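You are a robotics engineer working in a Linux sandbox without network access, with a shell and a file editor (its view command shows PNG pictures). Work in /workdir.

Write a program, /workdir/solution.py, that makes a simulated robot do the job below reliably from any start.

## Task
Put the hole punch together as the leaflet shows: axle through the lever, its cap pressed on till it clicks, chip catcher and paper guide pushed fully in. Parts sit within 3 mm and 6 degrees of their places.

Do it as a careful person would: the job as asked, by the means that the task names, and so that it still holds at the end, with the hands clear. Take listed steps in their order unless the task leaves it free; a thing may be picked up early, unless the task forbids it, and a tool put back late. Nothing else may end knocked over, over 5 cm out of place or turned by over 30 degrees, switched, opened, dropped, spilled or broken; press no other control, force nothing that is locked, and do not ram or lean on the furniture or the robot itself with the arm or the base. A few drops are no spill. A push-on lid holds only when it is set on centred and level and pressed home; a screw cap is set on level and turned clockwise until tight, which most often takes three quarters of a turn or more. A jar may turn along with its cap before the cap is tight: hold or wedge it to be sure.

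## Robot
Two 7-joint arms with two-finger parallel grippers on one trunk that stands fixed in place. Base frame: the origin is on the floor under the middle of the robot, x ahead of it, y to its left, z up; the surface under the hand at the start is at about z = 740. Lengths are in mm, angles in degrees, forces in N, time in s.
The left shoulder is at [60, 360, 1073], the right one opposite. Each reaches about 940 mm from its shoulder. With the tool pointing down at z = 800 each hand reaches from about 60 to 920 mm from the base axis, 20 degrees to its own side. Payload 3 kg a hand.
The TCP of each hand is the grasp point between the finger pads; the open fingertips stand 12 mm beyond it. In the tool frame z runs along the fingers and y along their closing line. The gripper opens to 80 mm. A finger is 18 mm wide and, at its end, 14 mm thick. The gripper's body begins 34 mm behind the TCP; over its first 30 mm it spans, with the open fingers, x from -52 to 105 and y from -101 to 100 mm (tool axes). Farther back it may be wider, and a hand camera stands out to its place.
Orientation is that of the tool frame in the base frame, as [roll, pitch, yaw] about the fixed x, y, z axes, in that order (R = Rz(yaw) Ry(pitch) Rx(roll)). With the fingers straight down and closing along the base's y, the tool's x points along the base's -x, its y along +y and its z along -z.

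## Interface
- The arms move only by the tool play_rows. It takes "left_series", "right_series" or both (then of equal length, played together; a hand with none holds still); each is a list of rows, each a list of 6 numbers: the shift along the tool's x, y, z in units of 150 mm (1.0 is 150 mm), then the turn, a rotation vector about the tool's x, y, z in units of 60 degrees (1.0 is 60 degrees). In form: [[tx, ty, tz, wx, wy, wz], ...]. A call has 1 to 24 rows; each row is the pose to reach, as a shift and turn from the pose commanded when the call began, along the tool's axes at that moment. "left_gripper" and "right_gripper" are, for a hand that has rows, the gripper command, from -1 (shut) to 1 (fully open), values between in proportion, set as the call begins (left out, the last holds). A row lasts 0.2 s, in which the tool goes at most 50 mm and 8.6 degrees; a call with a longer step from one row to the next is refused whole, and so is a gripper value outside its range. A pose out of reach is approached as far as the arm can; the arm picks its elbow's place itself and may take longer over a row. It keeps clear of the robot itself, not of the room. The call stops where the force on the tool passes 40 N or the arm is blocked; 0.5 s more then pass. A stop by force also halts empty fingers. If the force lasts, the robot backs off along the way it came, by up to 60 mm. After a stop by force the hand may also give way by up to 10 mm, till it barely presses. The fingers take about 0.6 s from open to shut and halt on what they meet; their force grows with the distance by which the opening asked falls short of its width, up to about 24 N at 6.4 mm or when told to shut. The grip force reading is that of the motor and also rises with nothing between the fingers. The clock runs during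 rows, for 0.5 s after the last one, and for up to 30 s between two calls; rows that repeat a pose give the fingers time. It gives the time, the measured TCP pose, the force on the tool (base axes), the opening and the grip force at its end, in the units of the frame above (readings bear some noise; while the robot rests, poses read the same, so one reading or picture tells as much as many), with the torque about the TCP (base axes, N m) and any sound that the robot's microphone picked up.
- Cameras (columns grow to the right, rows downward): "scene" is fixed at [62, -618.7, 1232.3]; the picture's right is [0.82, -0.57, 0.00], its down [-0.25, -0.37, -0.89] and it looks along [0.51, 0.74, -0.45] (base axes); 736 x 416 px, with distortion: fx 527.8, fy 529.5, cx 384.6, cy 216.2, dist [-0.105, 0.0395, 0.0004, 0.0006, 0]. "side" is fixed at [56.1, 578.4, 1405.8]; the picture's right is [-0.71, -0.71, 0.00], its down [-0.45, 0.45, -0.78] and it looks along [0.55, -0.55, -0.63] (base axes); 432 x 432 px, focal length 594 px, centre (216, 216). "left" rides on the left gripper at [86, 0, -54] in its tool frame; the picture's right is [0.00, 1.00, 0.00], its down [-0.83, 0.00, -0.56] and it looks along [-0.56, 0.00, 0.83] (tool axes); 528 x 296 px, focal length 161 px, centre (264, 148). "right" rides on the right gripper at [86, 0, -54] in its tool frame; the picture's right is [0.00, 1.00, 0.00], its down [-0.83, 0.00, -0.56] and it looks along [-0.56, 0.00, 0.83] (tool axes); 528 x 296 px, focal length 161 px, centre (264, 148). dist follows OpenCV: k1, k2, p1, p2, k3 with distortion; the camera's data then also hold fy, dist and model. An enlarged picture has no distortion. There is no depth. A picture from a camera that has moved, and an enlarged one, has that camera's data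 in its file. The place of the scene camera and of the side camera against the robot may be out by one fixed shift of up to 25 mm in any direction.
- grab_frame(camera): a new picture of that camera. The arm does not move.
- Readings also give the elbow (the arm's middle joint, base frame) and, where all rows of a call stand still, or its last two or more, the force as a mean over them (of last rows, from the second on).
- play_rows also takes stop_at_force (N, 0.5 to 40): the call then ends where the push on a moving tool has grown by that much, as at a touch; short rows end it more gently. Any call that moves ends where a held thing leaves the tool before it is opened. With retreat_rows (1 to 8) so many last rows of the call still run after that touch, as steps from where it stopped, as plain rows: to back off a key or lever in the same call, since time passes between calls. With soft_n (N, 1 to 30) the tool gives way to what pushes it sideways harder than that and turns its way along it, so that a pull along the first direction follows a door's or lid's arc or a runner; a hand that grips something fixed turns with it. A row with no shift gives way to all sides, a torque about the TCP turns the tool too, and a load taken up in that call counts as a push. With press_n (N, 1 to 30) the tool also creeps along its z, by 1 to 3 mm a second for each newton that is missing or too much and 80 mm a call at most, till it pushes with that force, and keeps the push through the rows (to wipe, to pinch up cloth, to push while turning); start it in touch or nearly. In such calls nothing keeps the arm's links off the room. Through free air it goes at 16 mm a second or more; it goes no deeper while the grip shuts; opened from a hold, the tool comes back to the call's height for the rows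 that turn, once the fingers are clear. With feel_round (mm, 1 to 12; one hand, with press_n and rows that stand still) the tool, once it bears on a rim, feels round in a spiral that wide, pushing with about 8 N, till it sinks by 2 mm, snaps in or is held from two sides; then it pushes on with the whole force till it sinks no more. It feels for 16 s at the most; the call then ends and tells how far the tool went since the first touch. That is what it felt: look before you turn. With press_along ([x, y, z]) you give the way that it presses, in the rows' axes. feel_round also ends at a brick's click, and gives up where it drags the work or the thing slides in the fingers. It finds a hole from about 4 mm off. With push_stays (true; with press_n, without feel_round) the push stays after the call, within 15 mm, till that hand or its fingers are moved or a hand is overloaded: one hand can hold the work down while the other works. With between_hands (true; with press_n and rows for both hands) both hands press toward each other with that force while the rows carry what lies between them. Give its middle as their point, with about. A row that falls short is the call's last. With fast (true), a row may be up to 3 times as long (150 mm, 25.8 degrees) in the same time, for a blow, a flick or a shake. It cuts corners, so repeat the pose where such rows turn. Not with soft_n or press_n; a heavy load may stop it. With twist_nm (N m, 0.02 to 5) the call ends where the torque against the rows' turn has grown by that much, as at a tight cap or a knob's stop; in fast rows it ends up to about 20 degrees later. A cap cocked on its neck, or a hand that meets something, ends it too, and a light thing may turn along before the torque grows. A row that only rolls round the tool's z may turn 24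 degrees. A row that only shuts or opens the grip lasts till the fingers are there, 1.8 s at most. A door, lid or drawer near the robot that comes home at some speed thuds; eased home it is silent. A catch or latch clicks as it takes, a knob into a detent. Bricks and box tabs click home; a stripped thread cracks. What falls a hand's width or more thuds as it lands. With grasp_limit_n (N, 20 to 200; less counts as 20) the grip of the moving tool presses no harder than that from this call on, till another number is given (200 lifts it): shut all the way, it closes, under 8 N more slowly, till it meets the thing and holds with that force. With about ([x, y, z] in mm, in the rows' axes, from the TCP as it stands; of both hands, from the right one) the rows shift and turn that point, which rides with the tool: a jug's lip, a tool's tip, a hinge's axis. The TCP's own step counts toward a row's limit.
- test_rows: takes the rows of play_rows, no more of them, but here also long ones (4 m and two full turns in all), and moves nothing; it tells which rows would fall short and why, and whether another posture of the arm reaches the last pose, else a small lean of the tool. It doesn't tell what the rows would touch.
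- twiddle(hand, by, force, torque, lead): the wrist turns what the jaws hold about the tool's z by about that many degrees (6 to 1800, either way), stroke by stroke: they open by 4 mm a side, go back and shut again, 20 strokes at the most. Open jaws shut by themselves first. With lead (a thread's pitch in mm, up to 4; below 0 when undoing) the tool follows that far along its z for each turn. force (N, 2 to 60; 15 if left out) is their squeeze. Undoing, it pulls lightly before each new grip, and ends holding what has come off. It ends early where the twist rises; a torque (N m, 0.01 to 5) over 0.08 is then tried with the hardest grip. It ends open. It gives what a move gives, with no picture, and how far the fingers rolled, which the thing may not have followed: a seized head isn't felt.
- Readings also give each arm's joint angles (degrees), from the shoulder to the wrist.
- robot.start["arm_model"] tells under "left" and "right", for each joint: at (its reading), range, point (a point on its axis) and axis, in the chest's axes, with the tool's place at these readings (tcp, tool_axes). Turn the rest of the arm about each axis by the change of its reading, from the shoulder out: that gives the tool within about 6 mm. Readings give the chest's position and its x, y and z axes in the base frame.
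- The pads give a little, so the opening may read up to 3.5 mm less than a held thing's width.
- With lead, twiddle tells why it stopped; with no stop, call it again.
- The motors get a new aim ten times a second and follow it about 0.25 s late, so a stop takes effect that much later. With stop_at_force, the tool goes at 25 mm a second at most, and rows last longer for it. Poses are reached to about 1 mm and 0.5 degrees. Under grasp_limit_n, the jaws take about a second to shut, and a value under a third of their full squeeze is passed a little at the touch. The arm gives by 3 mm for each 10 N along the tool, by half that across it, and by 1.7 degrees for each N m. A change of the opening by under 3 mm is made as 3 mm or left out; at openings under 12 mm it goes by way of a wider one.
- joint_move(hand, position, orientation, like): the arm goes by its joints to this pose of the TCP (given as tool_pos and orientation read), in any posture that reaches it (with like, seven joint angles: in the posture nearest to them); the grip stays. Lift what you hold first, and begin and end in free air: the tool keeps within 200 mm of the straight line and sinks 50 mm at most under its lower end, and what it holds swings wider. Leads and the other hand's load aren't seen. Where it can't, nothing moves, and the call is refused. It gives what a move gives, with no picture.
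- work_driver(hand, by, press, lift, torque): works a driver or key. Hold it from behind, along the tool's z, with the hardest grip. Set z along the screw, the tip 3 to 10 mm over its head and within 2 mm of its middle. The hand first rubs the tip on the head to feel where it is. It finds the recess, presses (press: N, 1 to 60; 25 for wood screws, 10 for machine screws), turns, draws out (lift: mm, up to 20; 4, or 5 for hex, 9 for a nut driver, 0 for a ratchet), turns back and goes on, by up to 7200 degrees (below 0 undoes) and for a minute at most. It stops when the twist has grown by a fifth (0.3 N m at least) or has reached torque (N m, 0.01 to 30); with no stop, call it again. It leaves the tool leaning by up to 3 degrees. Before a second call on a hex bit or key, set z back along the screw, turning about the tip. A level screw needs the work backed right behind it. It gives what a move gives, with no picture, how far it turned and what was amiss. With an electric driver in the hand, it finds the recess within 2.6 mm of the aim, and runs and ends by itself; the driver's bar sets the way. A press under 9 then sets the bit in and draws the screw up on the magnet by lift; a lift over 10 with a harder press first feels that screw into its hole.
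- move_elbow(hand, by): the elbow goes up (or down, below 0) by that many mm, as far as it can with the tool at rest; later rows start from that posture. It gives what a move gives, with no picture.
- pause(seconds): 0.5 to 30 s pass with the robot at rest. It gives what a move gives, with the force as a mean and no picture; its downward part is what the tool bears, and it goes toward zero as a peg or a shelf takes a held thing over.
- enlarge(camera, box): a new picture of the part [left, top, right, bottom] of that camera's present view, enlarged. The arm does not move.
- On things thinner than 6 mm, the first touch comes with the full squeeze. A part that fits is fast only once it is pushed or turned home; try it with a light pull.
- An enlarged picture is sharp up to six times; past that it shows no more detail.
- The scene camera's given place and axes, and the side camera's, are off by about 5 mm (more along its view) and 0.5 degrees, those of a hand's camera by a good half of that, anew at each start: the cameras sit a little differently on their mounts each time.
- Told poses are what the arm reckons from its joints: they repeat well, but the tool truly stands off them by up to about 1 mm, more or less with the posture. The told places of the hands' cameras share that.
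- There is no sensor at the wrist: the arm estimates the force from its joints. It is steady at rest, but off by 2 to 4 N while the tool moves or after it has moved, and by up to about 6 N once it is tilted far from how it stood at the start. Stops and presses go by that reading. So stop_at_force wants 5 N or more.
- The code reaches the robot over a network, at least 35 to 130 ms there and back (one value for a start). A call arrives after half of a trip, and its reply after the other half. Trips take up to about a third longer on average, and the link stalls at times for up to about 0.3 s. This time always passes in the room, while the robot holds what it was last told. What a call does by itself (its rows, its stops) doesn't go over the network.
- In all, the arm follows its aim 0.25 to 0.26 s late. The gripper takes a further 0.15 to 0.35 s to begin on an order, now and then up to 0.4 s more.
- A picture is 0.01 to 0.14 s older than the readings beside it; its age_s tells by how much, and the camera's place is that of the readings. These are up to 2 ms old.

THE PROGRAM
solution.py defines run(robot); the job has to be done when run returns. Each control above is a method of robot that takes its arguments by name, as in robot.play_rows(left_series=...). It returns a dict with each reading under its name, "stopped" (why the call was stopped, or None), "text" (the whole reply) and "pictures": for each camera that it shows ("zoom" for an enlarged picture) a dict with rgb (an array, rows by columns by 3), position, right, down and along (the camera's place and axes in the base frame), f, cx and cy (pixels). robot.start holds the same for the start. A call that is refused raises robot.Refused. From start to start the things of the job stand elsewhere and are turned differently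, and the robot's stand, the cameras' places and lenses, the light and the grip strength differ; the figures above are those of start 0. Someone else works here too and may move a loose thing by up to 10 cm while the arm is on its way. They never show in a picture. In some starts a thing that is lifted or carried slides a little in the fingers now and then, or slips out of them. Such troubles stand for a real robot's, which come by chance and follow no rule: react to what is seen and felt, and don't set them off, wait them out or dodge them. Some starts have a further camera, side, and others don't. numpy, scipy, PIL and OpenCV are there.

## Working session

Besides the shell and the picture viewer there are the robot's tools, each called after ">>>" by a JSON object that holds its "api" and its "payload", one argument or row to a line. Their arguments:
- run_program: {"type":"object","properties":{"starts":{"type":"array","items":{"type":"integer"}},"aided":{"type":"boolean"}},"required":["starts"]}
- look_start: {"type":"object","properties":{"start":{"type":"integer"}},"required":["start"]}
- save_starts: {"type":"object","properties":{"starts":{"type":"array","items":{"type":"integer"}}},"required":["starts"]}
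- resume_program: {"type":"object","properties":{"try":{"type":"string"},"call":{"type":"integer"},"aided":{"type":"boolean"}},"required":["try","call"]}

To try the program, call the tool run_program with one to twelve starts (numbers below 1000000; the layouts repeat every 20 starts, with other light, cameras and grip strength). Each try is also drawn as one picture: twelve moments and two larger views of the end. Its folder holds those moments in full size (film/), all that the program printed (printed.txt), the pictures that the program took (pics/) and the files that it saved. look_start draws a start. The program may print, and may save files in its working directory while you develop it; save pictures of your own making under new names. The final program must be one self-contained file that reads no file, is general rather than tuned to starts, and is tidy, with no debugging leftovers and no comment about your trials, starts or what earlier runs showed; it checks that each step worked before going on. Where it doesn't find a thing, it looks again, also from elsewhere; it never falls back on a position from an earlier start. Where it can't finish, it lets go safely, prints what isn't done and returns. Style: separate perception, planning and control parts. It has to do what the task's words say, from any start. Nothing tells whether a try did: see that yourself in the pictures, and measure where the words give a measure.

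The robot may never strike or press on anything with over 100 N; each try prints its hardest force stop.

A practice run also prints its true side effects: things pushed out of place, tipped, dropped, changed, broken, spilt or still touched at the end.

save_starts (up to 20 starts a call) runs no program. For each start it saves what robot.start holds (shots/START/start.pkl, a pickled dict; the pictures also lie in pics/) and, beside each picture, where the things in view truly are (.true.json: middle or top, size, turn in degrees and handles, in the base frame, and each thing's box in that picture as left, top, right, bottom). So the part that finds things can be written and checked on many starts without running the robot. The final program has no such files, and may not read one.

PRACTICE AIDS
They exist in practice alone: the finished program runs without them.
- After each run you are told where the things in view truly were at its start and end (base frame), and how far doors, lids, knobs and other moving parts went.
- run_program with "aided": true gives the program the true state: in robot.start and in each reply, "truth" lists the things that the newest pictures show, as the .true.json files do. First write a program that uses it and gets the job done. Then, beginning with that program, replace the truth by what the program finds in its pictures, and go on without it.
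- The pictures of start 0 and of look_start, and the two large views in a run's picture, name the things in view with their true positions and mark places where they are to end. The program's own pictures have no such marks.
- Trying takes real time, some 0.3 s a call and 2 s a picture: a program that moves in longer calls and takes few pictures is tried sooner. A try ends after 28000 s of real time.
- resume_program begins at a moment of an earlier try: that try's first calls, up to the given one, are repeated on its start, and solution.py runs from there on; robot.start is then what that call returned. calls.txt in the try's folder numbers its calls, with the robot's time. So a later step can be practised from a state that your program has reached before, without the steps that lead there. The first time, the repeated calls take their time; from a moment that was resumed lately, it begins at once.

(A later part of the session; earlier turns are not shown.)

>>> {"api": "run_program", "payload": {
  "starts": [200,201,202,204,205,207,208,209,210,211]
}}

```text
start 200: the program ran to its end; ended at 2120 s after 1028 calls; force stops 0; side effects: none; picture: runs/038_start200/film.png
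truly, at the start (base frame, mm): return spring middle [458.0, 116.0, 750.0], turned 160.0 degrees; punch pin middle [652.0, 136.0, 754.0], turned 15.0 degrees; return spring middle [654.0, -55.0, 758.0], turned 86.0 degrees; punch pin middle [536.0, -151.0, 754.0], turned 166.0 degrees; punch lever middle [660.0, 237.0, 771.0], turned -180.0 degrees; lever axle middle [704.0, -141.0, 766.0], turned -180.0 degrees; chip catcher middle [424.0, -195.0, 758.0], turned -166.0 degrees; paper guide middle [475.0, 296.0, 763.0], turned 10.0 degrees; axle cap middle [579.0, -219.0, 761.0], turned 146.0 degrees; punch frame middle [630.0, 35.0, 795.0], turned -90.0 degrees; teal t-shirt middle [562.0, 477.0, 784.0], its own corners (two of the hem, then the upper outer ends) [[570.0, 383.0, 743.0], [544.0, 487.0, 742.0], [691.0, 397.0, 752.0], [503.0, 408.0, 741.0]], the middle of its top edge [594.0, 587.0, 744.0], 12% lying open; punch kit board middle [600.0, 35.0, 754.0], turned -90.0 degrees
truly, at the end (base frame, mm): return spring middle [645.0, 75.0, 803.0], turned 142.0 degrees; return spring middle [646.0, -4.0, 803.0], turned 21.0 degrees; punch pin middle [646.0, 75.0, 799.0], turned 74.0 degrees; punch lever middle [576.0, 31.0, 792.0], turned -88.0 degrees; lever axle middle [704.0, -141.0, 766.0], turned -180.0 degrees; chip catcher middle [424.0, -195.0, 758.0], turned -166.0 degrees; paper guide middle [475.0, 296.0, 763.0], turned 10.0 degrees; axle cap middle [579.0, -219.0, 761.0], turned 146.0 degrees; teal t-shirt middle [562.0, 477.0, 784.0], its own corners (two of the hem, then the upper outer ends) [[570.0, 383.0, 743.0], [544.0, 487.0, 742.0], [691.0, 397.0, 752.0], [503.0, 408.0, 741.0]], the middle of its top edge [594.0, 587.0, 744.0], 12%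 lying open
truly, parts that move: clipboard clip turns from 0 (shut) to 30 (open) degrees: -0 at the start, -0 to -0 on the way, -0 at the end
Setback: practice drop.
Setback: the pin is not on its seat.
Setback: the spring is not on its seat.
Setback: no spring is to be found.
Setback: no spring is to be found.
Setback: no spring is to be found.
Not done: spring, pin, lever

start 201: the program ran to its end; ended at 1928 s after 1111 calls; force stops 0; side effects: none; picture: runs/038_start201/film.png
truly, at the start (base frame, mm): return spring middle [583.0, 86.0, 758.0], turned 28.0 degrees; punch pin middle [737.0, 137.0, 754.0], turned -91.0 degrees; return spring middle [539.0, 73.0, 758.0], turned 50.0 degrees; punch pin middle [701.0, -182.0, 754.0], turned 179.0 degrees; punch lever middle [710.0, 236.0, 771.0], turned -180.0 degrees; lever axle middle [754.0, -142.0, 766.0], turned -180.0 degrees; chip catcher middle [612.0, -163.0, 761.0], turned -7.0 degrees; paper guide middle [540.0, 326.0, 762.0], turned -152.0 degrees; axle cap middle [629.0, -219.0, 761.0], turned 146.0 degrees; punch kit board middle [650.0, 35.0, 754.0], turned -90.0 degrees; punch frame middle [680.0, 35.0, 795.0], turned -90.0 degrees; teal t-shirt middle [612.0, 477.0, 784.0], its own corners (two of the hem, then the upper outer ends) [[620.0, 383.0, 743.0], [594.0, 487.0, 742.0], [741.0, 396.0, 752.0], [553.0, 408.0, 741.0]], the middle of its top edge [644.0, 587.0, 744.0], 12% lying open
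truly, at the end (base frame, mm): return spring middle [695.0, 75.0, 803.0], turned -134.0 degrees; punch pin middle [695.0, -5.0, 799.0], turned 165.0 degrees; return spring middle [695.0, -5.0, 803.0], turned -95.0 degrees; punch pin middle [696.0, 76.0, 799.0], turned 51.0 degrees; punch lever middle [628.0, 75.0, 793.0], turned -96.0 degrees; lever axle middle [754.0, -142.0, 766.0], turned -180.0 degrees; chip catcher middle [612.0, -163.0, 761.0], turned -7.0 degrees; paper guide middle [540.0, 326.0, 762.0], turned -152.0 degrees; axle cap middle [629.0, -219.0, 761.0], turned 146.0 degrees; teal t-shirt middle [612.0, 477.0, 784.0], its own corners (two of the hem, then the upper outer ends) [[620.0, 383.0, 743.0], [594.0, 487.0, 742.0], [741.0, 396.0, 752.0], [553.0, 408.0, 741.0]], the middle of its top edge [644.0, 587.0, 744.0], 12% lying open
Setback: practice drop.
Setback: the pin is not on its seat.
Setback: no pin is to be found.
Setback: no pin is to be found.
Setback: no pin is to be found.
Setback: no pin is to be found.
Not done: pin, lever

start 202: the program ran to its end; ended at 871 s after 349 calls; force stops 0; side effects: none; picture: runs/038_start202/film.png
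truly, at the start (base frame, mm): return spring middle [670.0, 130.0, 758.0], turned -89.0 degrees; punch pin middle [463.0, 33.0, 750.0], turned -117.0 degrees; return spring middle [590.0, 133.0, 758.0], turned 90.0 degrees; punch pin middle [435.0, -23.0, 746.0], turned -50.0 degrees; punch lever middle [660.0, 237.0, 771.0], turned -180.0 degrees; lever axle middle [704.0, -141.0, 766.0], turned -180.0 degrees; chip catcher middle [464.0, -140.0, 760.0], turned -100.0 degrees; paper guide middle [504.0, 306.0, 762.0], turned -28.0 degrees; axle cap middle [579.0, -219.0, 761.0], turned 146.0 degrees; teal t-shirt middle [562.0, 477.0, 784.0], its own corners (two of the hem, then the upper outer ends) [[570.0, 383.0, 743.0], [544.0, 487.0, 742.0], [691.0, 397.0, 752.0], [503.0, 408.0, 741.0]], the middle of its top edge [594.0, 587.0, 744.0], 12% lying open; punch frame middle [630.0, 35.0, 795.0], turned -90.0 degrees; punch kit board middle [600.0, 35.0, 754.0], turned -90.0 degrees
truly, at the end (base frame, mm): return spring middle [645.0, -5.0, 803.0], turned 2.0 degrees; punch pin middle [463.0, 33.0, 750.0], turned -117.0 degrees; return spring middle [652.0, 42.0, 780.0], turned 70.0 degrees; punch pin middle [435.0, -23.0, 746.0], turned -50.0 degrees; punch lever middle [660.0, 237.0, 771.0], turned -180.0 degrees; lever axle middle [704.0, -141.0, 766.0], turned -180.0 degrees; chip catcher middle [464.0, -140.0, 760.0], turned -100.0 degrees; paper guide middle [504.0, 306.0, 762.0], turned -28.0 degrees; axle cap middle [579.0, -219.0, 761.0], turned 146.0 degrees; teal t-shirt middle [562.0, 477.0, 784.0], its own corners (two of the hem, then the upper outer ends) [[570.0, 383.0, 743.0], [544.0, 487.0, 742.0], [691.0, 397.0, 752.0], [503.0, 408.0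, 741.0]], the middle of its top edge [594.0, 587.0, 744.0], 12% lying open
Setback: practice drop.
Setback: the fingers do not get down to the frame.
Setback: the fingers do not get down to the frame.
Setback: the fingers do not get down to the frame.
Setback: the fingers do not get down to the frame.
Setback: the fingers do not get down to the frame.
Not done: spring

start 204: the program ran to its end; ended at 2061 s after 1185 calls; force stops 0; side effects: none; picture: runs/038_start204/film.png
truly, at the start (base frame, mm): return spring middle [529.0, -30.0, 758.0], turned -38.0 degrees; punch pin middle [713.0, -98.0, 754.0], turned -105.0 degrees; return spring middle [690.0, 87.0, 758.0], turned -172.0 degrees; punch pin middle [623.0, -316.0, 750.0], turned 3.0 degrees; punch lever middle [710.0, 186.0, 771.0], turned -180.0 degrees; lever axle middle [754.0, -192.0, 766.0], turned -180.0 degrees; chip catcher middle [503.0, -265.0, 757.0], turned 87.0 degrees; paper guide middle [504.0, 187.0, 761.0], turned -4.0 degrees; axle cap middle [629.0, -269.0, 761.0], turned 146.0 degrees; punch frame middle [680.0, -15.0, 795.0], turned -90.0 degrees; punch kit board middle [650.0, -15.0, 754.0], turned -90.0 degrees; hole punch leaflet middle [940.0, 59.0, 873.0], turned -89.0 degrees; teal t-shirt middle [612.0, 427.0, 784.0], its own corners (two of the hem, then the upper outer ends) [[620.0, 333.0, 743.0], [594.0, 437.0, 742.0], [741.0, 346.0, 752.0], [553.0, 358.0, 741.0]], the middle of its top edge [644.0, 537.0, 744.0], 12% lying open
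truly, at the end (base frame, mm): return spring middle [695.0, -55.0, 803.0], turned -2.0 degrees; punch pin middle [695.0, -54.0, 799.0], turned 132.0 degrees; return spring middle [695.0, 25.0, 803.0], turned -89.0 degrees; punch pin middle [698.0, -14.0, 794.0], turned 54.0 degrees; punch lever middle [710.0, 186.0, 771.0], turned -180.0 degrees; lever axle middle [754.0, -192.0, 766.0], turned -180.0 degrees; chip catcher middle [503.0, -265.0, 757.0], turned 87.0 degrees; paper guide middle [504.0, 187.0, 761.0], turned -4.0 degrees; axle cap middle [629.0, -269.0, 761.0], turned 146.0 degrees; teal t-shirt middle [612.0, 427.0, 784.0], its own corners (two of the hem, then the upper outer ends) [[620.0, 333.0, 743.0], [594.0, 437.0, 742.0], [741.0, 346.0, 752.0], [553.0, 358.0, 741.0]], the middle of its top edge [644.0, 537.0, 744.0], 12% lying open
Setback: practice drop.
Setback: no pin is to be found.
Setback: no pin is to be found.
Setback: no pin is to be found.
Setback: no pin is to be found.
Setback: no pin is to be found.
Not done: pin

start 205: the program ran to its end; ended at 867 s after 350 calls; force stops 0; side effects: none; picture: runs/038_start205/film.png
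truly, at the start (base frame, mm): return spring middle [741.0, 120.0, 750.0], turned 125.0 degrees; punch pin middle [663.0, -138.0, 754.0], turned -107.0 degrees; return spring middle [653.0, -210.0, 758.0], turned -22.0 degrees; punch pin middle [580.0, -91.0, 754.0], turned -70.0 degrees; punch lever middle [660.0, 262.0, 760.0], turned -54.0 degrees; lever axle middle [704.0, -141.0, 766.0], turned -180.0 degrees; chip catcher middle [596.0, -328.0, 753.0], turned 52.0 degrees; paper guide middle [527.0, 230.0, 762.0], turned -105.0 degrees; axle cap middle [579.0, -219.0, 761.0], turned 146.0 degrees; punch frame middle [630.0, 35.0, 795.0], turned -90.0 degrees; punch kit board middle [600.0, 35.0, 754.0], turned -90.0 degrees; hole punch leaflet middle [897.0, 76.0, 873.0], turned -92.0 degrees; teal t-shirt middle [562.0, 477.0, 784.0], its own corners (two of the hem, then the upper outer ends) [[570.0, 383.0, 743.0], [544.0, 487.0, 742.0], [691.0, 397.0, 752.0], [503.0, 408.0, 741.0]], the middle of its top edge [594.0, 587.0, 744.0], 12% lying open
truly, at the end (base frame, mm): return spring middle [656.0, 27.0, 780.0], turned -56.0 degrees; punch pin middle [663.0, -138.0, 754.0], turned -107.0 degrees; return spring middle [646.0, 75.0, 803.0], turned 157.0 degrees; punch pin middle [580.0, -91.0, 754.0], turned -70.0 degrees; punch lever middle [655.0, 257.0, 760.0], turned -55.0 degrees; lever axle middle [704.0, -141.0, 766.0], turned -180.0 degrees; chip catcher middle [596.0, -328.0, 753.0], turned 52.0 degrees; paper guide middle [527.0, 230.0, 762.0], turned -105.0 degrees; axle cap middle [579.0, -219.0, 761.0], turned 146.0 degrees; teal t-shirt middle [562.0, 477.0, 784.0], its own corners (two of the hem, then the upper outer ends) [[570.0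, 383.0, 743.0], [544.0, 487.0, 742.0], [691.0, 397.0, 752.0], [503.0, 408.0, 741.0]], the middle of its top edge [594.0, 587.0, 744.0], 12% lying open
Setback: practice drop.
Setback: the fingers do not get down to the frame.
Setback: the fingers do not get down to the frame.
Setback: the fingers do not get down to the frame.
Setback: the fingers do not get down to the frame.
Setback: the fingers do not get down to the frame.
Not done: spring

start 207: the program ran to its end; ended at 684 s after 338 calls; force stops 0; side effects: none; picture: runs/038_start207/film.png
truly, at the start (base frame, mm): return spring middle [503.0, 94.0, 747.0], turned 92.0 degrees; punch pin middle [551.0, 76.0, 754.0], turned 73.0 degrees; return spring middle [505.0, 168.0, 747.0], turned -90.0 degrees; punch pin middle [613.0, -149.0, 754.0], turned 34.0 degrees; punch lever middle [691.0, 252.0, 771.0], turned -51.0 degrees; lever axle middle [754.0, -141.0, 766.0], turned -180.0 degrees; chip catcher middle [444.0, -18.0, 753.0], turned -34.0 degrees; paper guide middle [560.0, 232.0, 762.0], turned -90.0 degrees; axle cap middle [629.0, -219.0, 761.0], turned 146.0 degrees; teal t-shirt middle [612.0, 477.0, 784.0], its own corners (two of the hem, then the upper outer ends) [[620.0, 383.0, 743.0], [594.0, 487.0, 742.0], [741.0, 397.0, 752.0], [553.0, 408.0, 741.0]], the middle of its top edge [644.0, 587.0, 744.0], 12% lying open; punch frame middle [680.0, 35.0, 795.0], turned -90.0 degrees; punch kit board middle [650.0, 35.0, 754.0], turned -90.0 degrees; hole punch leaflet middle [922.0, -48.0, 873.0], turned -83.0 degrees
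truly, at the end (base frame, mm): return spring middle [695.0, 75.0, 803.0], turned -41.0 degrees; punch pin middle [695.0, -4.0, 799.0], turned 136.0 degrees; return spring middle [695.0, -4.0, 803.0], turned 95.0 degrees; punch pin middle [695.0, 75.0, 799.0], turned -9.0 degrees; punch lever middle [691.0, 252.0, 771.0], turned -51.0 degrees; lever axle middle [754.0, -141.0, 766.0], turned -180.0 degrees; chip catcher middle [444.0, -18.0, 753.0], turned -34.0 degrees; paper guide middle [560.0, 232.0, 762.0], turned -90.0 degrees; axle cap middle [629.0, -219.0, 761.0], turned 146.0 degrees; teal t-shirt middle [612.0, 477.0, 784.0], its own corners (two of the hem, then the upper outer ends) [[620.0, 383.0, 743.0], [594.0, 487.0, 742.0], [741.0, 397.0, 752.0], [553.0, 408.0, 741.0]], the middle of its top edge [644.0, 587.0, 744.0], 12% lying open
Setback: practice drop.

start 208: the program ran to its end; ended at 1156 s after 461 calls; force stops 0; side effects: none; picture: runs/038_start208/film.png
truly, at the start (base frame, mm): return spring middle [660.0, 187.0, 758.0], turned -174.0 degrees; punch pin middle [468.0, 170.0, 751.0], turned 75.0 degrees; return spring middle [451.0, 234.0, 747.0], turned 92.0 degrees; punch pin middle [449.0, -100.0, 746.0], turned -54.0 degrees; punch lever middle [660.0, 286.0, 771.0], turned -180.0 degrees; lever axle middle [704.0, -92.0, 766.0], turned -180.0 degrees; chip catcher middle [374.0, -21.0, 753.0], turned -156.0 degrees; paper guide middle [520.0, 398.0, 754.0], turned 172.0 degrees; axle cap middle [579.0, -169.0, 761.0], turned 146.0 degrees; punch kit board middle [600.0, 85.0, 754.0], turned -90.0 degrees; punch frame middle [630.0, 85.0, 795.0], turned -90.0 degrees; teal t-shirt middle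 [562.0, 527.0, 784.0], its own corners (two of the hem, then the upper outer ends) [[570.0, 433.0, 743.0], [544.0, 537.0, 742.0], [691.0, 446.0, 752.0], [503.0, 458.0, 741.0]], the middle of its top edge [594.0, 637.0, 744.0], 12% lying open; hole punch leaflet middle [882.0, 15.0, 873.0], turned -86.0 degrees
truly, at the end (base frame, mm): return spring middle [647.0, 47.0, 803.0], turned -66.0 degrees; punch pin middle [468.0, 170.0, 750.0], turned 75.0 degrees; return spring middle [649.0, 100.0, 777.0], turned 88.0 degrees; punch pin middle [449.0, -100.0, 746.0], turned -54.0 degrees; punch lever middle [660.0, 287.0, 771.0], turned -180.0 degrees; lever axle middle [705.0, -91.0, 766.0], turned -180.0 degrees; chip catcher middle [374.0, -21.0, 753.0], turned -156.0 degrees; paper guide middle [520.0, 398.0, 754.0], turned 172.0 degrees; axle cap middle [579.0, -169.0, 761.0], turned 146.0 degrees; teal t-shirt middle [562.0, 527.0, 784.0], its own corners (two of the hem, then the upper outer ends) [[570.0, 433.0, 743.0], [544.0, 537.0, 742.0], [691.0, 446.0, 752.0], [503.0, 458.0, 741.0]], the middle of its top edge [594.0, 637.0, 744.0], 12% lying open
Setback: practice drop.
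Setback: the fingers do not get down to the frame.
Setback: the fingers do not get down to the frame.
Setback: the fingers do not get down to the frame.
Not done: spring

start 209: the program ran to its end; ended at 818 s after 394 calls; force stops 5, the hardest at 53 N; side effects: hp spring1 is still touched; hp pin2 is still touched; picture: runs/038_start209/film.png
truly, at the start (base frame, mm): return spring middle [645.0, 134.0, 758.0], turned 3.0 degrees; punch pin middle [653.0, -107.0, 754.0], turned 30.0 degrees; return spring middle [458.0, 112.0, 750.0], turned 8.0 degrees; punch pin middle [606.0, -105.0, 754.0], turned 73.0 degrees; punch lever middle [647.0, 253.0, 760.0], turned -41.0 degrees; lever axle middle [704.0, -142.0, 766.0], turned -180.0 degrees; chip catcher middle [352.0, -35.0, 753.0], turned 113.0 degrees; paper guide middle [463.0, 282.0, 762.0], turned 165.0 degrees; axle cap middle [579.0, -219.0, 761.0], turned 146.0 degrees; punch frame middle [630.0, 35.0, 795.0], turned -90.0 degrees; teal t-shirt middle [562.0, 477.0, 784.0], its own corners (two of the hem, then the upper outer ends) [[570.0, 383.0, 743.0], [544.0, 487.0, 742.0], [691.0, 396.0, 752.0], [503.0, 408.0, 741.0]], the middle of its top edge [594.0, 587.0, 744.0], 12% lying open; hole punch leaflet middle [904.0, -31.0, 873.0], turned -87.0 degrees; punch kit board middle [600.0, 35.0, 754.0], turned -90.0 degrees
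truly, at the end (base frame, mm): return spring middle [643.0, 2.0, 803.0], turned 88.0 degrees; punch pin middle [646.0, 80.0, 799.0], turned 39.0 degrees; return spring middle [646.0, 81.0, 803.0], turned -14.0 degrees; punch pin middle [554.0, -73.0, 785.0], turned 138.0 degrees; punch lever middle [647.0, 253.0, 760.0], turned -41.0 degrees; lever axle middle [705.0, -141.0, 766.0], turned -180.0 degrees; chip catcher middle [352.0, -35.0, 753.0], turned 113.0 degrees; paper guide middle [463.0, 282.0, 762.0], turned 165.0 degrees; axle cap middle [579.0, -219.0, 761.0], turned 146.0 degrees; punch kit board middle [600.0, 35.0, 754.0], turned -90.0 degrees; punch frame middle [629.0, 41.0, 795.0], turned -93.0 degrees; hole punch leaflet middle [904.0, -31.0, 873.0], turned -87.0 degrees; teal t-shirt middle [562.0, 477.0, 784.0], its own corners (two of the hem, then the upper outer ends) [[570.0, 383.0, 743.0], [544.0, 487.0, 742.0], [691.0, 396.0, 752.0], [503.0, 408.0, 741.0]], the middle of its top edge [594.0, 587.0, 744.0], 12% lying open
Setback: a move was stopped: stopped in row 8 (left hand): the held thing left the tool; the commanded pose is now the measured one.
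Setback: practice drop.
Setback: the pin does not go in.
Setback: the pin does not go in.
Setback: a move was stopped: stopped in row 24 (right hand): the force on the tool passed its limit at 51 N (the readings are from after the stop); the commanded pose is now the measured one.
Setback: a move was stopped: stopped in row 7 (right hand): the force on the tool passed its limit at 47 N (the readings are from after the stop); the commanded pose is now the measured one.
Not done: pin, pin

start 210: the program ran to its end; ended at 346 s after 180 calls; force stops 0; side effects: none; picture: runs/038_start210/film.png
truly, at the start (base frame, mm): return spring middle [721.0, 71.0, 758.0], turned 11.0 degrees; punch pin middle [771.0, -297.0, 754.0], turned -100.0 degrees; return spring middle [646.0, 142.0, 758.0], turned -81.0 degrees; punch pin middle [684.0, -144.0, 754.0], turned 57.0 degrees; punch lever middle [760.0, 186.0, 771.0], turned -180.0 degrees; lever axle middle [804.0, -192.0, 766.0], turned -180.0 degrees; chip catcher middle [447.0, -43.0, 753.0], turned -89.0 degrees; paper guide middle [607.0, 228.0, 762.0], turned 144.0 degrees; axle cap middle [679.0, -269.0, 761.0], turned 146.0 degrees; teal t-shirt middle [662.0, 427.0, 784.0], its own corners (two of the hem, then the upper outer ends) [[670.0, 333.0, 743.0], [644.0, 437.0, 742.0], [791.0, 346.0, 752.0], [603.0, 358.0, 741.0]], the middle of its top edge [694.0, 537.0, 744.0], 12% lying open; punch kit board middle [700.0, -15.0, 754.0], turned -90.0 degrees; punch frame middle [730.0, -15.0, 795.0], turned -90.0 degrees
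truly, at the end (base frame, mm): return spring middle [744.0, 24.0, 803.0], turned 131.0 degrees; punch pin middle [771.0, -297.0, 754.0], turned -100.0 degrees; return spring middle [745.0, -55.0, 803.0], turned -96.0 degrees; punch pin middle [684.0, -144.0, 754.0], turned 57.0 degrees; punch lever middle [760.0, 186.0, 771.0], turned 180.0 degrees; lever axle middle [804.0, -192.0, 766.0], turned -180.0 degrees; chip catcher middle [447.0, -43.0, 753.0], turned -89.0 degrees; paper guide middle [607.0, 228.0, 762.0], turned 144.0 degrees; axle cap middle [679.0, -269.0, 761.0], turned 146.0 degrees; teal t-shirt middle [662.0, 427.0, 784.0], its own corners (two of the hem, then the upper outer ends) [[670.0, 333.0, 743.0], [644.0, 437.0, 742.0], [791.0, 346.0, 752.0], [603.0, 358.0, 741.0]], the middle of its top edge [694.0, 537.0, 744.0], 12% lying open
Setback: practice drop.

start 211: the program ran to its end; ended at 807 s after 353 calls; force stops 0; side effects: none; picture: runs/038_start211/film.png
truly, at the start (base frame, mm): return spring middle [500.0, 24.0, 758.0], turned 141.0 degrees; punch pin middle [458.0, 120.0, 746.0], turned -5.0 degrees; return spring middle [510.0, -23.0, 758.0], turned 44.0 degrees; punch pin middle [571.0, -115.0, 754.0], turned 78.0 degrees; punch lever middle [680.0, 188.0, 760.0], turned -9.0 degrees; lever axle middle [704.0, -191.0, 766.0], turned -180.0 degrees; chip catcher middle [639.0, -257.0, 761.0], turned 84.0 degrees; paper guide middle [511.0, 182.0, 762.0], turned -169.0 degrees; axle cap middle [579.0, -269.0, 761.0], turned 146.0 degrees; teal t-shirt middle [562.0, 427.0, 784.0], its own corners (two of the hem, then the upper outer ends) [[570.0, 333.0, 743.0], [544.0, 437.0, 742.0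], [691.0, 347.0, 752.0], [503.0, 358.0, 741.0]], the middle of its top edge [594.0, 537.0, 744.0], 12% lying open; punch frame middle [630.0, -15.0, 795.0], turned -90.0 degrees; punch kit board middle [600.0, -15.0, 754.0], turned -90.0 degrees
truly, at the end (base frame, mm): return spring middle [646.0, -54.0, 803.0], turned -74.0 degrees; punch pin middle [458.0, 120.0, 746.0], turned -5.0 degrees; return spring middle [645.0, 25.0, 803.0], turned 166.0 degrees; punch pin middle [571.0, -115.0, 754.0], turned 79.0 degrees; punch lever middle [680.0, 188.0, 760.0], turned -9.0 degrees; lever axle middle [705.0, -191.0, 766.0], turned -180.0 degrees; chip catcher middle [639.0, -257.0, 761.0], turned 84.0 degrees; paper guide middle [511.0, 182.0, 762.0], turned -169.0 degrees; axle cap middle [579.0, -269.0, 761.0], turned 146.0 degrees; teal t-shirt middle [562.0, 427.0, 784.0], its own corners (two of the hem, then the upper outer ends) [[570.0, 333.0, 743.0], [544.0, 437.0, 742.0], [691.0, 347.0, 752.0], [503.0, 358.0, 741.0]], the middle of its top edge [594.0, 537.0, 744.0], 12% lying open
Setback: practice drop.
Setback: the spring is no longer there.
Setback: the fingers do not get down to the spring.
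Setback: the spring cannot be gripped.
```

```bash
cd /workdir/dev; for s in 202 205 208; do echo == $s; grep -E "DROP|RAKE|inspect|call|SETBACK|MISS|reach left" ../runs/038_start$s/trace.txt | sed -n '/DROP/,$p' | cut -c1-210 | head -24; done
```

```text
== 202
[56|340] DROP ('spring', 1, (22, 5, 62)) [22.3   5.65 61.5 ]
[59|344] SETBACK practice drop
[84|482] inspect spring True [669.81 130.82 757.9 ] axis [0. 0. 1.] share 0.44
[93|527]   reach left [ 0.76 -0.29 -0.26 -0.14 -0.15  0.2 ] F [1.3 1.6 0.9]
[106|586]   reach left [ 0.07 -0.58  0.39 -0.26 -0.3  -0.07] F [-0.5  0.5 -1.8]
[109|592]   reach left [-0.43  0.11 -0.63  0.22 -0.1   0.05] F [-0.7  2.2 -1.3]
[114|600]   reach left [-0.27  0.15  0.91  0.21 -0.11  0.04] F [0.3 1.4 0.4]
[117|607]   reach left [-0.07  0.15 -0.58  0.11 -0.11  0.04] F [1.1 0.3 0.5]
[126|637]   call right {'hand': 'right', 'by': 300} stopped: None ['right hand out of reach, approached as far as the arm can: row 1'] [594.9  13.5 906.2] F [-0.6 -0.6 -0.9] Fo [2.8 0.  0.7] w 79.9
[138|680] inspect spring False [658.25 431.4  746.75] axis [-0.7   0.71  0.  ] share 0.07
[162|826] SETBACK the spring is not on its seat
[184|892] inspect spring True [651.96  41.43 779.  ] axis [0. 0. 1.] share 0.43
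[184|907] RAKE [22.46  6.14 31.1 ] [0. 0. 1.] ('right', array([26., -0., 38.]), '[651  35 797] lean20@0 yaw-180', array([-40.  ,  -0.07,  -0.  ]))
[189|934]   call right {'stop_at_force': 11} stopped: stopped in row 9 ( [] [651.1  35.7 804. ] F [-0.7  0.4  0. ] Fo [ 0.9 -0.1 -1.1] w 0.0
[189|934]   reach left [ 2.05 -0.41 -6.52  0.04 -0.2  -0.1 ] F [-0.7  0.4  0. ]
[189|934] SETBACK the fingers do not get down to the frame
[222|1115] inspect spring True [652.18  41.62 779.  ] axis [0. 0. 1.] share 0.56
[222|1148] RAKE [22.89  5.94 31.1 ] [0. 0. 1.] ('right', array([26., -0., 38.]), '[651  36 797] lean20@-0 yaw180', array([-40.  ,   0.05,  -0.  ]))
[227|1170]   call right {'stop_at_force': 11} stopped: stopped in row 9 ( [] [651.5  35.3 804.2] F [0.  0.1 0.9] Fo [2.2 0.  0.2] w 0.0
[227|1170]   reach left [ 2.71  0.38 -6.49 -0.24 -0.1   0.12] F [0.  0.1 0.9]
[227|1170] SETBACK the fingers do not get down to the frame
[260|1354]   call left {'hand': 'left', 'by': 300} stopped: None ['left hand out of reach, approached as far as the arm can: row 1'] [682.7  16.7 866.5] F [-0.3 -1.  -0.2] Fo [-0.9 -0.1 -0.4] w 79.7
[261|1359] inspect spring True [652.43  41.54 779.  ] axis [0. 0. 1.] share 0.57
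[261|1386] RAKE [23.24  5.65 31.1 ] [0. 0. 1.] ('right', array([28., -0., 39.]), '[649  36 796] lean40@-0 yaw180', array([-42.  ,   0.04,  -0.  ]))
== 205
[122|520] DROP ('spring', 2, (25, -8, 70)) [24.61 -7.54 69.5 ]
[125|526] SETBACK practice drop
[151|659]   call left {'hand': 'left', 'by': 300} stopped: None ['left hand out of reach, approached as far as the arm can: row 1'] [618.3  52.  912.7] F [ 0.5 -0.3 -3.6] Fo [-1.  -1.2 -0.5] w 79.9
[157|681] inspect spring False [648.25 427.56 749.96] axis [0. 0. 1.] share 0.04
[181|824] inspect spring False [ 788.39 -330.01  749.96] axis [0. 0. 1.] share 0.07
[187|849] SETBACK the spring is not on its seat
[198|885] inspect spring True [655.81  26.86 779.06] axis [0. 0. 1.] share 0.55
[198|894] RAKE [25.66 -7.69 31.1 ] [0. 0. 1.] ('right', array([30., -0., 39.]), '[652  35 796] lean40@-0 yaw180', array([-44.  ,   0.25,  -0.  ]))
[203|925]   call right {'stop_at_force': 11} stopped: stopped in row 9 ( [] [652.2  35.8 803.9] F [ 0.5  0.6 -0.1] Fo [ 1.  -1.3 -1. ] w 0.0
[203|925]   reach left [ 4.76 -1.23 -6.12  0.02  0.    0.21] F [ 0.5  0.6 -0.1]
[203|925] SETBACK the fingers do not get down to the frame
[234|1086] inspect spring True [655.29  27.5  779.06] axis [0. 0. 1.] share 0.36
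[234|1105] RAKE [26.16 -7.36 31.1 ] [0. 0. 1.] ('right', array([30., -0., 37.]), '[653  35 795] lean30@0 yaw-180', array([-44.  ,  -0.12,  -0.  ]))
[239|1128]   call right {'stop_at_force': 11} stopped: stopped in row 10  [] [653.4  34.1 803.8] F [ 1.6 -1.6  1. ] Fo [ 0.7 -2.  -2.3] w 0.0
[239|1128]   reach left [ 4.47  0.75 -7.17 -0.13  0.   -0.12] F [ 1.6 -1.6  1. ]
[239|1128] SETBACK the fingers do not get down to the frame
[270|1307] inspect spring True [655.55  27.5  779.06] axis [0. 0. 1.] share 0.36
[270|1335] RAKE [26.55 -7.68 31.1 ] [0. 0. 1.] ('right', array([32., -0., 38.]), '[653  35 795] lean40@0 yaw-180', array([-46.  ,  -0.15,  -0.  ]))
[275|1361]   call right {'stop_at_force': 11} stopped: stopped in row 10  [] [653.1  34.9 803.9] F [ 1.9 -0.4  0.3] Fo [ 0.  -1.2 -0.9] w 0.0
[275|1361]   reach left [ 5.5   0.27 -6.8   0.04 -0.1  -0.16] F [ 1.9 -0.4  0.3]
[275|1361] SETBACK the fingers do not get down to the frame
[306|1518] inspect spring True [655.52  27.59 779.06] axis [0. 0. 1.] share 0.36
[306|1543] RAKE [26.29 -7.31 31.1 ] [0. 0. 1.] ('right', array([30.,  0., 38.]), '[655  35 797] lean20@0 yaw-180', array([-44.  ,  -0.14,  -0.  ]))
[311|1568]   call right {'stop_at_force': 11} stopped: stopped in row 10  [] [654.9  36.1 803.3] F [ 0.7 -1.   1.8] Fo [ 0.3 -1.7 -2.7] w 0.0
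== 208
[58|334] DROP ('spring', 1, (28, 12, 66)) [27.58 11.17 65.6 ]
[61|339] SETBACK practice drop
[64|349]   call right {'hand': 'right', 'by': 300} stopped: None ['right hand out of reach, approached as far as the arm can: row 1'] [ 430.  -439.6 1100.7] F [-0.5  0.2  0.5] Fo [ 2.4  0.4 -1.3] w 0.0
[88|482] inspect spring True [660.48 188.54 757.79] axis [0. 0. 1.] share 0.39
[107|570]   reach left [ 0.   -0.69 -0.36 -0.04 -0.32 -0.01] F [ 2.  -0.1  1.5]
[118|592]   reach left [-0.44  0.43 -0.13  0.03 -0.1   0.05] F [2.6 0.  1.6]
[153|793]   call left {'hand': 'left', 'by': 300} stopped: None ['left hand out of reach, approached as far as the arm can: row 1'] [725.8 505.6 872.8] F [ 1.3  1.8 -1.5] Fo [-0.6  0.2  1.4] w 80.2
[154|795]   call left {'hand': 'left', 'by': 300} stopped: None ['left hand out of reach, approached as far as the arm can: row 1'] [725.8 505.6 872.8] F [ 1.4  1.8 -1.5] Fo [-0.6  0.4  1.5] w 80.2
[155|797]   call left {'hand': 'left', 'by': 300} stopped: None ['left hand out of reach, approached as far as the arm can: row 1'] [725.8 505.6 872.8] F [ 1.2  1.8 -1.5] Fo [-0.6  0.3  1.5] w 80.2
[159|808] inspect spring False [646.56 466.98 749.79] axis [0. 0. 1.] share 0.08
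[164|825]   call left {'hand': 'left', 'by': 300} stopped: None ['left hand out of reach, approached as far as the arm can: row 1'] [619.5 103.8 911.9] F [ 1.8 -0.9  2.7] Fo [-0.4  1.   1.7] w 80.2
[165|827] SETBACK the spring is not on its seat
[180|869] inspect spring True [658.63  96.13 778.89] axis [0. 0. 1.] share 0.44
[180|878] RAKE [27.32  9.07 31.1 ] [0. 0. 1.] ('right', array([32.,  3., 39.]), '[656  90 796] lean40@-0 yaw180', array([-46.  ,   0.02,  -0.  ]))
[185|904]   call right {'stop_at_force': 11} stopped: stopped in row 10  [] [654.6  90.5 804.8] F [-1.6  2.9  2.1] Fo [ 1.5 -1.  -0.7] w 0.0
[185|904]   reach left [ 4.91 -0.44 -7.4  -0.19  0.   -0.02] F [-1.6  2.9  2.1]
[185|904] SETBACK the fingers do not get down to the frame
[218|1091] inspect spring True [659.36  96.4  778.89] axis [0. 0. 1.] share 0.53
[218|1107] RAKE [27.97  9.51 31.1 ] [0. 0. 1.] ('right', array([20.,  3., 38.]), '[649  90 798] lean10@-0 yaw-0', array([-34.  ,   0.19,  -0.  ]))
[219|1117]   MISS left [ 1.2  -1.03  2.19 -0.2  -0.2  -0.  ] [ 2.7  0.4 -0.1] q[ 19 -26 -24 137 -17  81 -22] d[-26  -9   9] gap 551
[222|1125]   call right {'stop_at_force': 11} stopped: None [] [649.2  89.9 801.3] F [-2.2 -1.7  5.9] Fo [ 2.5  0.1 -0.7] w 0.0
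[223|1127]   call right {'stop_at_force': 11} stopped: None [] [649.5  90.2 801.1] F [-4.5 -4.8 13.4] Fo [ 2.5  0.  -0.6] w 0.0
[224|1128]   call right {'stop_at_force': 11} stopped: None [] [649.7  90.2 801. ] F [-4.6 -5.3 18. ] Fo [ 2.3  0.2 -0.7] w 0.0
[224|1128]   reach left [-1.01  0.26 -3.27 -0.2  -0.3  -0.02] F [-4.6 -5.3 18. ]
```

```bash
cd /workdir/dev; W=200 ./tf 038_start209 | sed -n '/DROP/,$p' | head -70
```

```text
[210|899] DROP ('pin', 1, 0) [14.53 39.84 112.]
[213|904] shut right 0.0 26.3
[213|904] SETBACK practice drop
[233|995] survey [629.57 40.92 747.94 0. 0. -3.57] lever[648 253 761] 0.54 catcher[353 -34 753] 0.46 guide[463 281 761] 0.59 axle[706 -142 766] 0.35 pin[551 -79 754] 0.49 cap[579 -220 762] 0.47
[238|1036] examine spring short 0.0 share 0.27 [0. 0. 0. 0. 0. 0.]
[244|1060] examine spring short 0.0 share 0.43 [0. 0. 0. 0. 0. 0.]
[249|1079] inspect pin True [551.05 -79.37 753.78] axis [0.85 -0.51 0.14] share 0.46
[249|1084] plan pin right 2.7 [572 -92 764] lean48@149 yaw-31 -> [639 83 823] lean34@-18 yaw-18 g[49.1 0. 7.] short 0
[257|1100] shut right 14.6 33.8
[265|1125] measure dframe [0.94 -1.02 1.12 0.09 0.05 0.24] dload [0.52 0.02 -0.45 0.15 -0.07 -0.12] part [13.72 41.13 79.79 -0.01 0.01 1.] 0.43
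[269|1133] call right {'stop_at_force': 8} stopped: stopped in row 5 ( [] [640.1 82.3 872.9] F [-0.7 -1.9 1.3] Fo [-0.5 2.5 1.2] w 14.6
[269|1133] NOT IN
[276|1151] measure dframe [0.17 0.18 1.2 0.09 0.03 0.] dload [0.01 0.02 0.07 0.02 0.17 -0.04] part [14.95 39.18 79.83 -0. 0.01 1.] 0.40
[280|1158] call right {'stop_at_force': 8} stopped: stopped in row 5 ( [] [639.8 82.8 874.1] F [-0.1 -1.1 1.1] Fo [0.7 1.4 0.7] w 14.6
[280|1158] NOT IN
[287|1182] measure dframe [0.07 0.02 1.03 0.08 0. 0.] dload [0.6 0.03 0.96 0.18 -0.01 -0.16] part [14.79 39.64 79.39 -0. 0.01 1.] 0.46
[291|1191] call right {'stop_at_force': 8} stopped: stopped in row 5 ( [] [640.5 82.4 874.] F [0.7 -2.1 1.6] Fo [-0.4 2.2 0.5] w 14.6
[291|1191] NOT IN
[291|1191] SETBACK the pin does not go in
[297|1214] call right {'stop_at_force': 6} stopped: None [] [400.3 120.4 755.9] F [1.1 -1.2 0.2] Fo [0.1 0.3 -0.1] w 14.6
[300|1222] MISS right [3.32 1.29 1.92 0.02 -0.3 0.29] [1.4 -0.3 -0.8] q[23 -27 -27 137 -18 82 -20] d[-29 -11 11] gap 588
[318|1333] survey [629.51 40.87 747.94 0. 0. -3.54] lever[647 253 761] 0.52 catcher[353 -34 753] 0.46 guide[463 281 761] 0.56 axle[706 -142 766] 0.38 pin[402 95 746] 0.51 cap[579 -220 762] 0.45
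[323|1370] examine spring short 0.0 share 0.26 [0. 0. 0. 0. 0. 0.]
[329|1389] examine spring short 0.0 share 0.40 [0. 0. 0. 0. 0. 0.]
[337|1417] inspect pin True [401.27 93.75 745.73] axis [-0.01 0.99 0.14] share 0.57
[337|1425] plan pin right 1.9 [401 118 756] lean48@-89 yaw91 -> [639 83 823] lean34@-18 yaw-18 g[49.1 0. 7.] short 0
[347|1446] shut right 14.6 33.5
[356|1479] measure dframe [0.81 -0.88 1.58 0.1 0.04 0.23] dload [0.18 -0.02 -0.13 0.09 0.05 -0.03] part [14.22 41.1 79.38 -0.01 0. 1.] 0.46
[360|1487] call right {'stop_at_force': 8} stopped: stopped in row 5 ( [] [640.1 82.4 872.7] F [1. -1.9 1.3] Fo [0.9 1.4 0.5] w 14.6
[360|1487] NOT IN
[367|1505] measure dframe [0.14 -0.02 1.67 0.08 -0.01 -0.] dload [-0.11 0.03 0.09 0.01 0.05 -0.04] part [14.79 40.13 79.37 -0. 0. 1.] 0.47
[371|1512] call right {'stop_at_force': 8} stopped: stopped in row 4 ( [] [639.8 82.5 872.7] F [-0.2 -2.4 1.8] Fo [0.8 1.1 0.1] w 14.6
[371|1512] NOT IN
[378|1533] measure dframe [0.01 0.06 1.65 0.07 0. 0.02] dload [0.08 0.02 -0.13 -0.04 0.01 0.] part [15.02 40.42 79.75 -0. 0. 1.] 0.46
[386|1550] measure dframe [-0.02 0.05 -0.04 0. -0. -0.08] dload [-2.21 -0.02 -3.35 -0.21 -0.86 0.14] part [15.44 40.66 74.18 -0.01 -0.01 1.] 0.39
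[386|1550] NOT IN
[386|1550] SETBACK the pin does not go in
[390|1578] call right {} stopped: stopped in row 24 [] [570.2 -59.1 800.4] F [0.3 -2.3 0.9] Fo [0.6 -0.5 -0.7] w 14.9
[390|1578] SETBACK a move was stopped: stopped in row 24 (right hand): the force on the tool passed its limit at 51 N (the readings are from after the stop); the commanded pose is now the measured one
[391|1585] call right {} stopped: stopped in row 7 ( [] [568.3 -61. 799.9] F [-1.4 -1.6 1.7] Fo [0.8 -0.4 -0.9] w 14.9
[391|1585] SETBACK a move was stopped: stopped in row 7 (right hand): the force on the tool passed its limit at 47 N (the readings are from after the stop); the commanded pose is now the measured one
[392|1591] call right {} stopped: stopped in row 7 ( [] [568.5 -61.1 800.6] F [-0.1 -2.3 4.1] Fo [1.1 0.3 -1.2] w 14.9
[392|1591] SETBACK a move was stopped: stopped in row 7 (right hand): the force on the tool passed its limit at 52 N (the readings are from after the stop); the commanded pose is now the measured one
[393|1598] call right {} stopped: stopped in row 7 ( [] [569.6 -59.8 800.8] F [1.1 -5.5 5.2] Fo [1.6 0.9 -0.4] w 14.9
[393|1598] SETBACK a move was stopped: stopped in row 7 (right hand): the force on the tool passed its limit at 53 N (the readings are from after the stop); the commanded pose is now the measured one
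[394|1605] call right {} stopped: stopped in row 8 ( [] [567.4 -58.4 796.] F [1.1 -2.7 -0.8] Fo [0.7 -0.2 -1.1] w 14.9
[394|1605] SETBACK a move was stopped: stopped in row 8 (right hand): the force on the tool passed its limit at 52 N (the readings are from after the stop); the commanded pose is now the measured one
```

```bash
cd /workdir/dev; grep -E "DROP|RAKE|inspect|call|SETBACK|search_at" ../runs/038_start208/trace.txt | sed -n '/^\[218/,$p' | cut -c1-190 | head -24; for s in 200 201; do echo == $s; W=260 ./tf 038_start$s | sed -n '/DROP/,$p' | grep -v search_at | head -16; done; python3 - <<'E'
import cv2,glob,numpy as np
ims=[]
for s in (200,201,204):
    fs=sorted(glob.glob(f'/workdir/runs/038_start{s}/film/*'));print(fs[-3:])
E
```

```text
[218|1091] inspect spring True [659.36  96.4  778.89] axis [0. 0. 1.] share 0.53
[218|1107] RAKE [27.97  9.51 31.1 ] [0. 0. 1.] ('right', array([20.,  3., 38.]), '[649  90 798] lean10@-0 yaw-0', array([-34.  ,   0.19,  -0.  ]))
[222|1125]   call right {'stop_at_force': 11} stopped: None [] [649.2  89.9 801.3] F [-2.2 -1.7  5.9] Fo [ 2.5  0.1 -0.7] w 0.0
[223|1127]   call right {'stop_at_force': 11} stopped: None [] [649.5  90.2 801.1] F [-4.5 -4.8 13.4] Fo [ 2.5  0.  -0.6] w 0.0
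[224|1128]   call right {'stop_at_force': 11} stopped: None [] [649.7  90.2 801. ] F [-4.6 -5.3 18. ] Fo [ 2.3  0.2 -0.7] w 0.0
[225|1133]   call right {'stop_at_force': 12} stopped: None [] [614.7  89.3 787.6] F [-0.3  2.5  1.9] Fo [ 2.1  0.3 -0.9] w 0.0
[232|1152] search_at [616.34  87.12 768.79] [(array([651.14,  97.35, 775.73]), np.float64(0.51), 34)]
[237|1171] inspect spring True [656.7   99.14 775.76] axis [ 1.    0.05 -0.  ] share 0.42
[237|1199] RAKE [25.29 12.24 27.98] [ 1.    0.05 -0.  ] ('right', array([20., -3., 31.]), '[649  84 791] lean10@-0 yaw-0', array([-34.  ,   0.19,  -0.  ]))
[242|1217]   call right {'stop_at_force': 11} stopped: None [] [649.4  85.  796. ] F [-2.8 -1.5 10.6] Fo [ 1.3  0.2 -0.1] w 0.0
[243|1219]   call right {'stop_at_force': 11} stopped: None [] [649.7  85.1 795.3] F [-4.2 -2.3 16.8] Fo [1.1 0.3 0. ] w 0.0
[244|1220]   call right {'stop_at_force': 11} stopped: None [] [649.7  84.8 794.6] F [-3.5 -1.2 23.4] Fo [ 1.2  0.3 -0.1] w 0.0
[245|1222]   call right {'stop_at_force': 12} stopped: stopped in row 4 ( [] [648.5  84.1 796.7] F [0.3 2.2 3.2] Fo [ 1.1  0.1 -0.1] w 0.0
[252|1245] search_at [616.34  87.12 768.79] [(array([655.03,  96.81, 775.73]), np.float64(0.45), 26)]
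[257|1266] inspect spring True [655.27  99.03 775.75] axis [ 1.  0. -0.] share 0.48
[257|1295] RAKE [23.87 12.12 27.96] [ 1.  0. -0.] ('right', array([22.,  3., 33.]), '[651  90 793] lean10@-0 yaw-0', array([-36. ,   0.2,  -0. ]))
[261|1317]   call right {'stop_at_force': 11} stopped: None [] [651.5  90.3 796.4] F [-1.9 -1.4  9.3] Fo [ 0.5  0.  -0.1] w 0.0
[262|1318]   call right {'stop_at_force': 11} stopped: None [] [651.8  90.2 796. ] F [-3.  -1.3 14. ] Fo [ 0.3  0.1 -0.1] w 0.0
[263|1319]   call right {'stop_at_force': 11} stopped: None [] [652.   90.4 795.5] F [-3.9 -2.1 18.5] Fo [ 0.6  0.3 -0.2] w 0.0
[264|1321]   call right {'stop_at_force': 12} stopped: stopped in row 5 ( [] [649.3  90.  796.7] F [0.5 1.2 0. ] Fo [ 0.3  0.1 -0.2] w 0.0
[271|1336] search_at [616.34  87.12 768.79] [(array([651.3 ,  98.72, 775.84]), np.float64(0.48), 31)]
[296|1496]   call right {'hand': 'right', 'by': 300} stopped: None ['right hand out of reach, approached as far as the arm can: row 1'] [619.4  71.2 912.1] F [-0.1  1.5  0.7] Fo [1.6 0.9 0. 
[304|1520] inspect spring True [649.61  99.07 775.77] axis [1.   0.01 0.  ] share 0.52
[304|1533] RAKE [18.13 11.63 27.99] [1.   0.01 0.  ] ('right', array([18.,  3., 34.]), '[645  90 793] lean20@-0 yaw180', array([-32.  ,   0.15,  -0.  ]))
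== 200
[292|1136] DROP ('lever', 1, 0) [-6.19 -0.57 135.93]
[295|1141] shut left 0.0 21.7
[295|1141] SETBACK practice drop
[314|1264] survey [631.45 36.05 747.9 0. 0. 0.02] catcher[424 -194 758] 0.50 guide[477 297 762] 0.53 axle[705 -140 766] 0.39 cap[579 -218 765] 0.48
[326|1323] SETBACK the pin is not on its seat
[326|1323] examine pin short 0.0 share 0.06 [-0.29 0.08 0.03 -0. -0.1 0.18]
[345|1440] survey [631.16 36.14 747.9 0. 0. 0.04] catcher[425 -194 758] 0.50 guide[476 296 761] 0.49 axle[705 -140 766] 0.39 cap[579 -218 765] 0.48
[357|1499] examine spring short 0.0 share 0.27 [0. 0. 0. 0. 0. 0.]
[370|1543] SETBACK the spring is not on its seat
[370|1543] examine spring short 0.0 share 0.22 [1.02 0.03 -0.09 0. -0.02 -0.]
[389|1629] survey [631.11 36.05 747.9 0. 0. 0.02] catcher[424 -195 758] 0.51 guide[477 297 762] 0.53 axle[705 -141 766] 0.39 cap[579 -218 765] 0.51 spring[780 -416 746] 0.37
[401|1695] examine spring short 0.0 share 0.30 [0. 0. 0. 0. 0. 0.]
[408|1718] inspect spring False [782.13 -417.99 749.9] axis [0. 0. 1.] share 0.04
[426|1783] survey [631.34 36.29 747.9 0. 0. -0.01] catcher[424 -194 758] 0.49 guide[477 297 762] 0.53 axle[705 -140 766] 0.40 cap[579 -217 765] 0.49 spring[652 428 750] 0.24
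[433|1827] inspect spring False [659.87 426.88 746.75] axis [-0.7 0.71 0.] share 0.08
[438|1845] SETBACK the spring is not on its seat
== 201
[322|1195] DROP ('lever', 1, 45) [1.31 37.81 134.65]
[325|1199] shut left 0.0 27.0
[325|1199] SETBACK practice drop
[326|1203] MISS left [1.51 -3.36 -0.63 -0.12 -0.1 -0.29] [3.4 0.3 -0.5] q[16 -26 -21 137 -16 81 -22] d[-23 -8 8] gap 585
[344|1320] survey [680.63 35.49 747.86 0. 0. 0.04] catcher[611 -163 761] 0.50 guide[540 327 761] 0.47 axle[754 -140 766] 0.43 cap[628 -217 761] 0.44
[356|1382] SETBACK the pin is not on its seat
[356|1382] examine pin short 0.0 share 0.07 [-2.2 0.14 0.05 -0. -0.27 0.05]
[376|1496] survey [682.22 35.69 747.86 0. 0. -0.02] catcher[612 -162 761] 0.51 guide[541 327 761] 0.44 axle[755 -140 766] 0.42 cap[629 -217 762] 0.41
[382|1539] examine spring short 0.0 share 0.44 [0. 0. 0. 0. 0. 0.]
[393|1579] examine spring short 0.0 share 0.29 [0. 0. 0. 0. 0. 0.]
[400|1603] examine pin short 0.0 share 0.53 [0. 0. 0. 0. 0. 0.]
[419|1681] survey [680.66 35.83 747.86 0. 0. -0.02] catcher[612 -162 761] 0.52 guide[540 327 761] 0.46 axle[755 -140 766] 0.40 cap[628 -217 761] 0.45
[427|1737] SETBACK the pin is not on its seat
[427|1737] examine pin short 0.0 share 0.09 [-6.14 -0.02 0.21 0. -0.3 -0.05]
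[463|1806] MISS right [-0.1 -0.51 2.56 -0.1 -0.2 -0.39] [1.2 1.2 -0.3] q[23 -26 -28 136 -18 82 -21] d[-29 -11 11] gap 574
[485|1841] MISS right [-1.14 -3.29 -0.81 0.21 0. 0.29] [0.5 0.4 1.5] q[26 57 -14 52 11 90 -6] d[-15 12 -4] gap 459
['/workdir/runs/038_start200/film/09_1494s.png', '/workdir/runs/038_start200/film/10_1846s.png', '/workdir/runs/038_start200/film/11_2120s.png']
['/workdir/runs/038_start201/film/09_1333s.png', '/workdir/runs/038_start201/film/10_1674s.png', '/workdir/runs/038_start201/film/11_1928s.png']
['/workdir/runs/038_start204/film/09_1479s.png', '/workdir/runs/038_start204/film/10_1728s.png', '/workdir/runs/038_start204/film/11_2061s.png']
```

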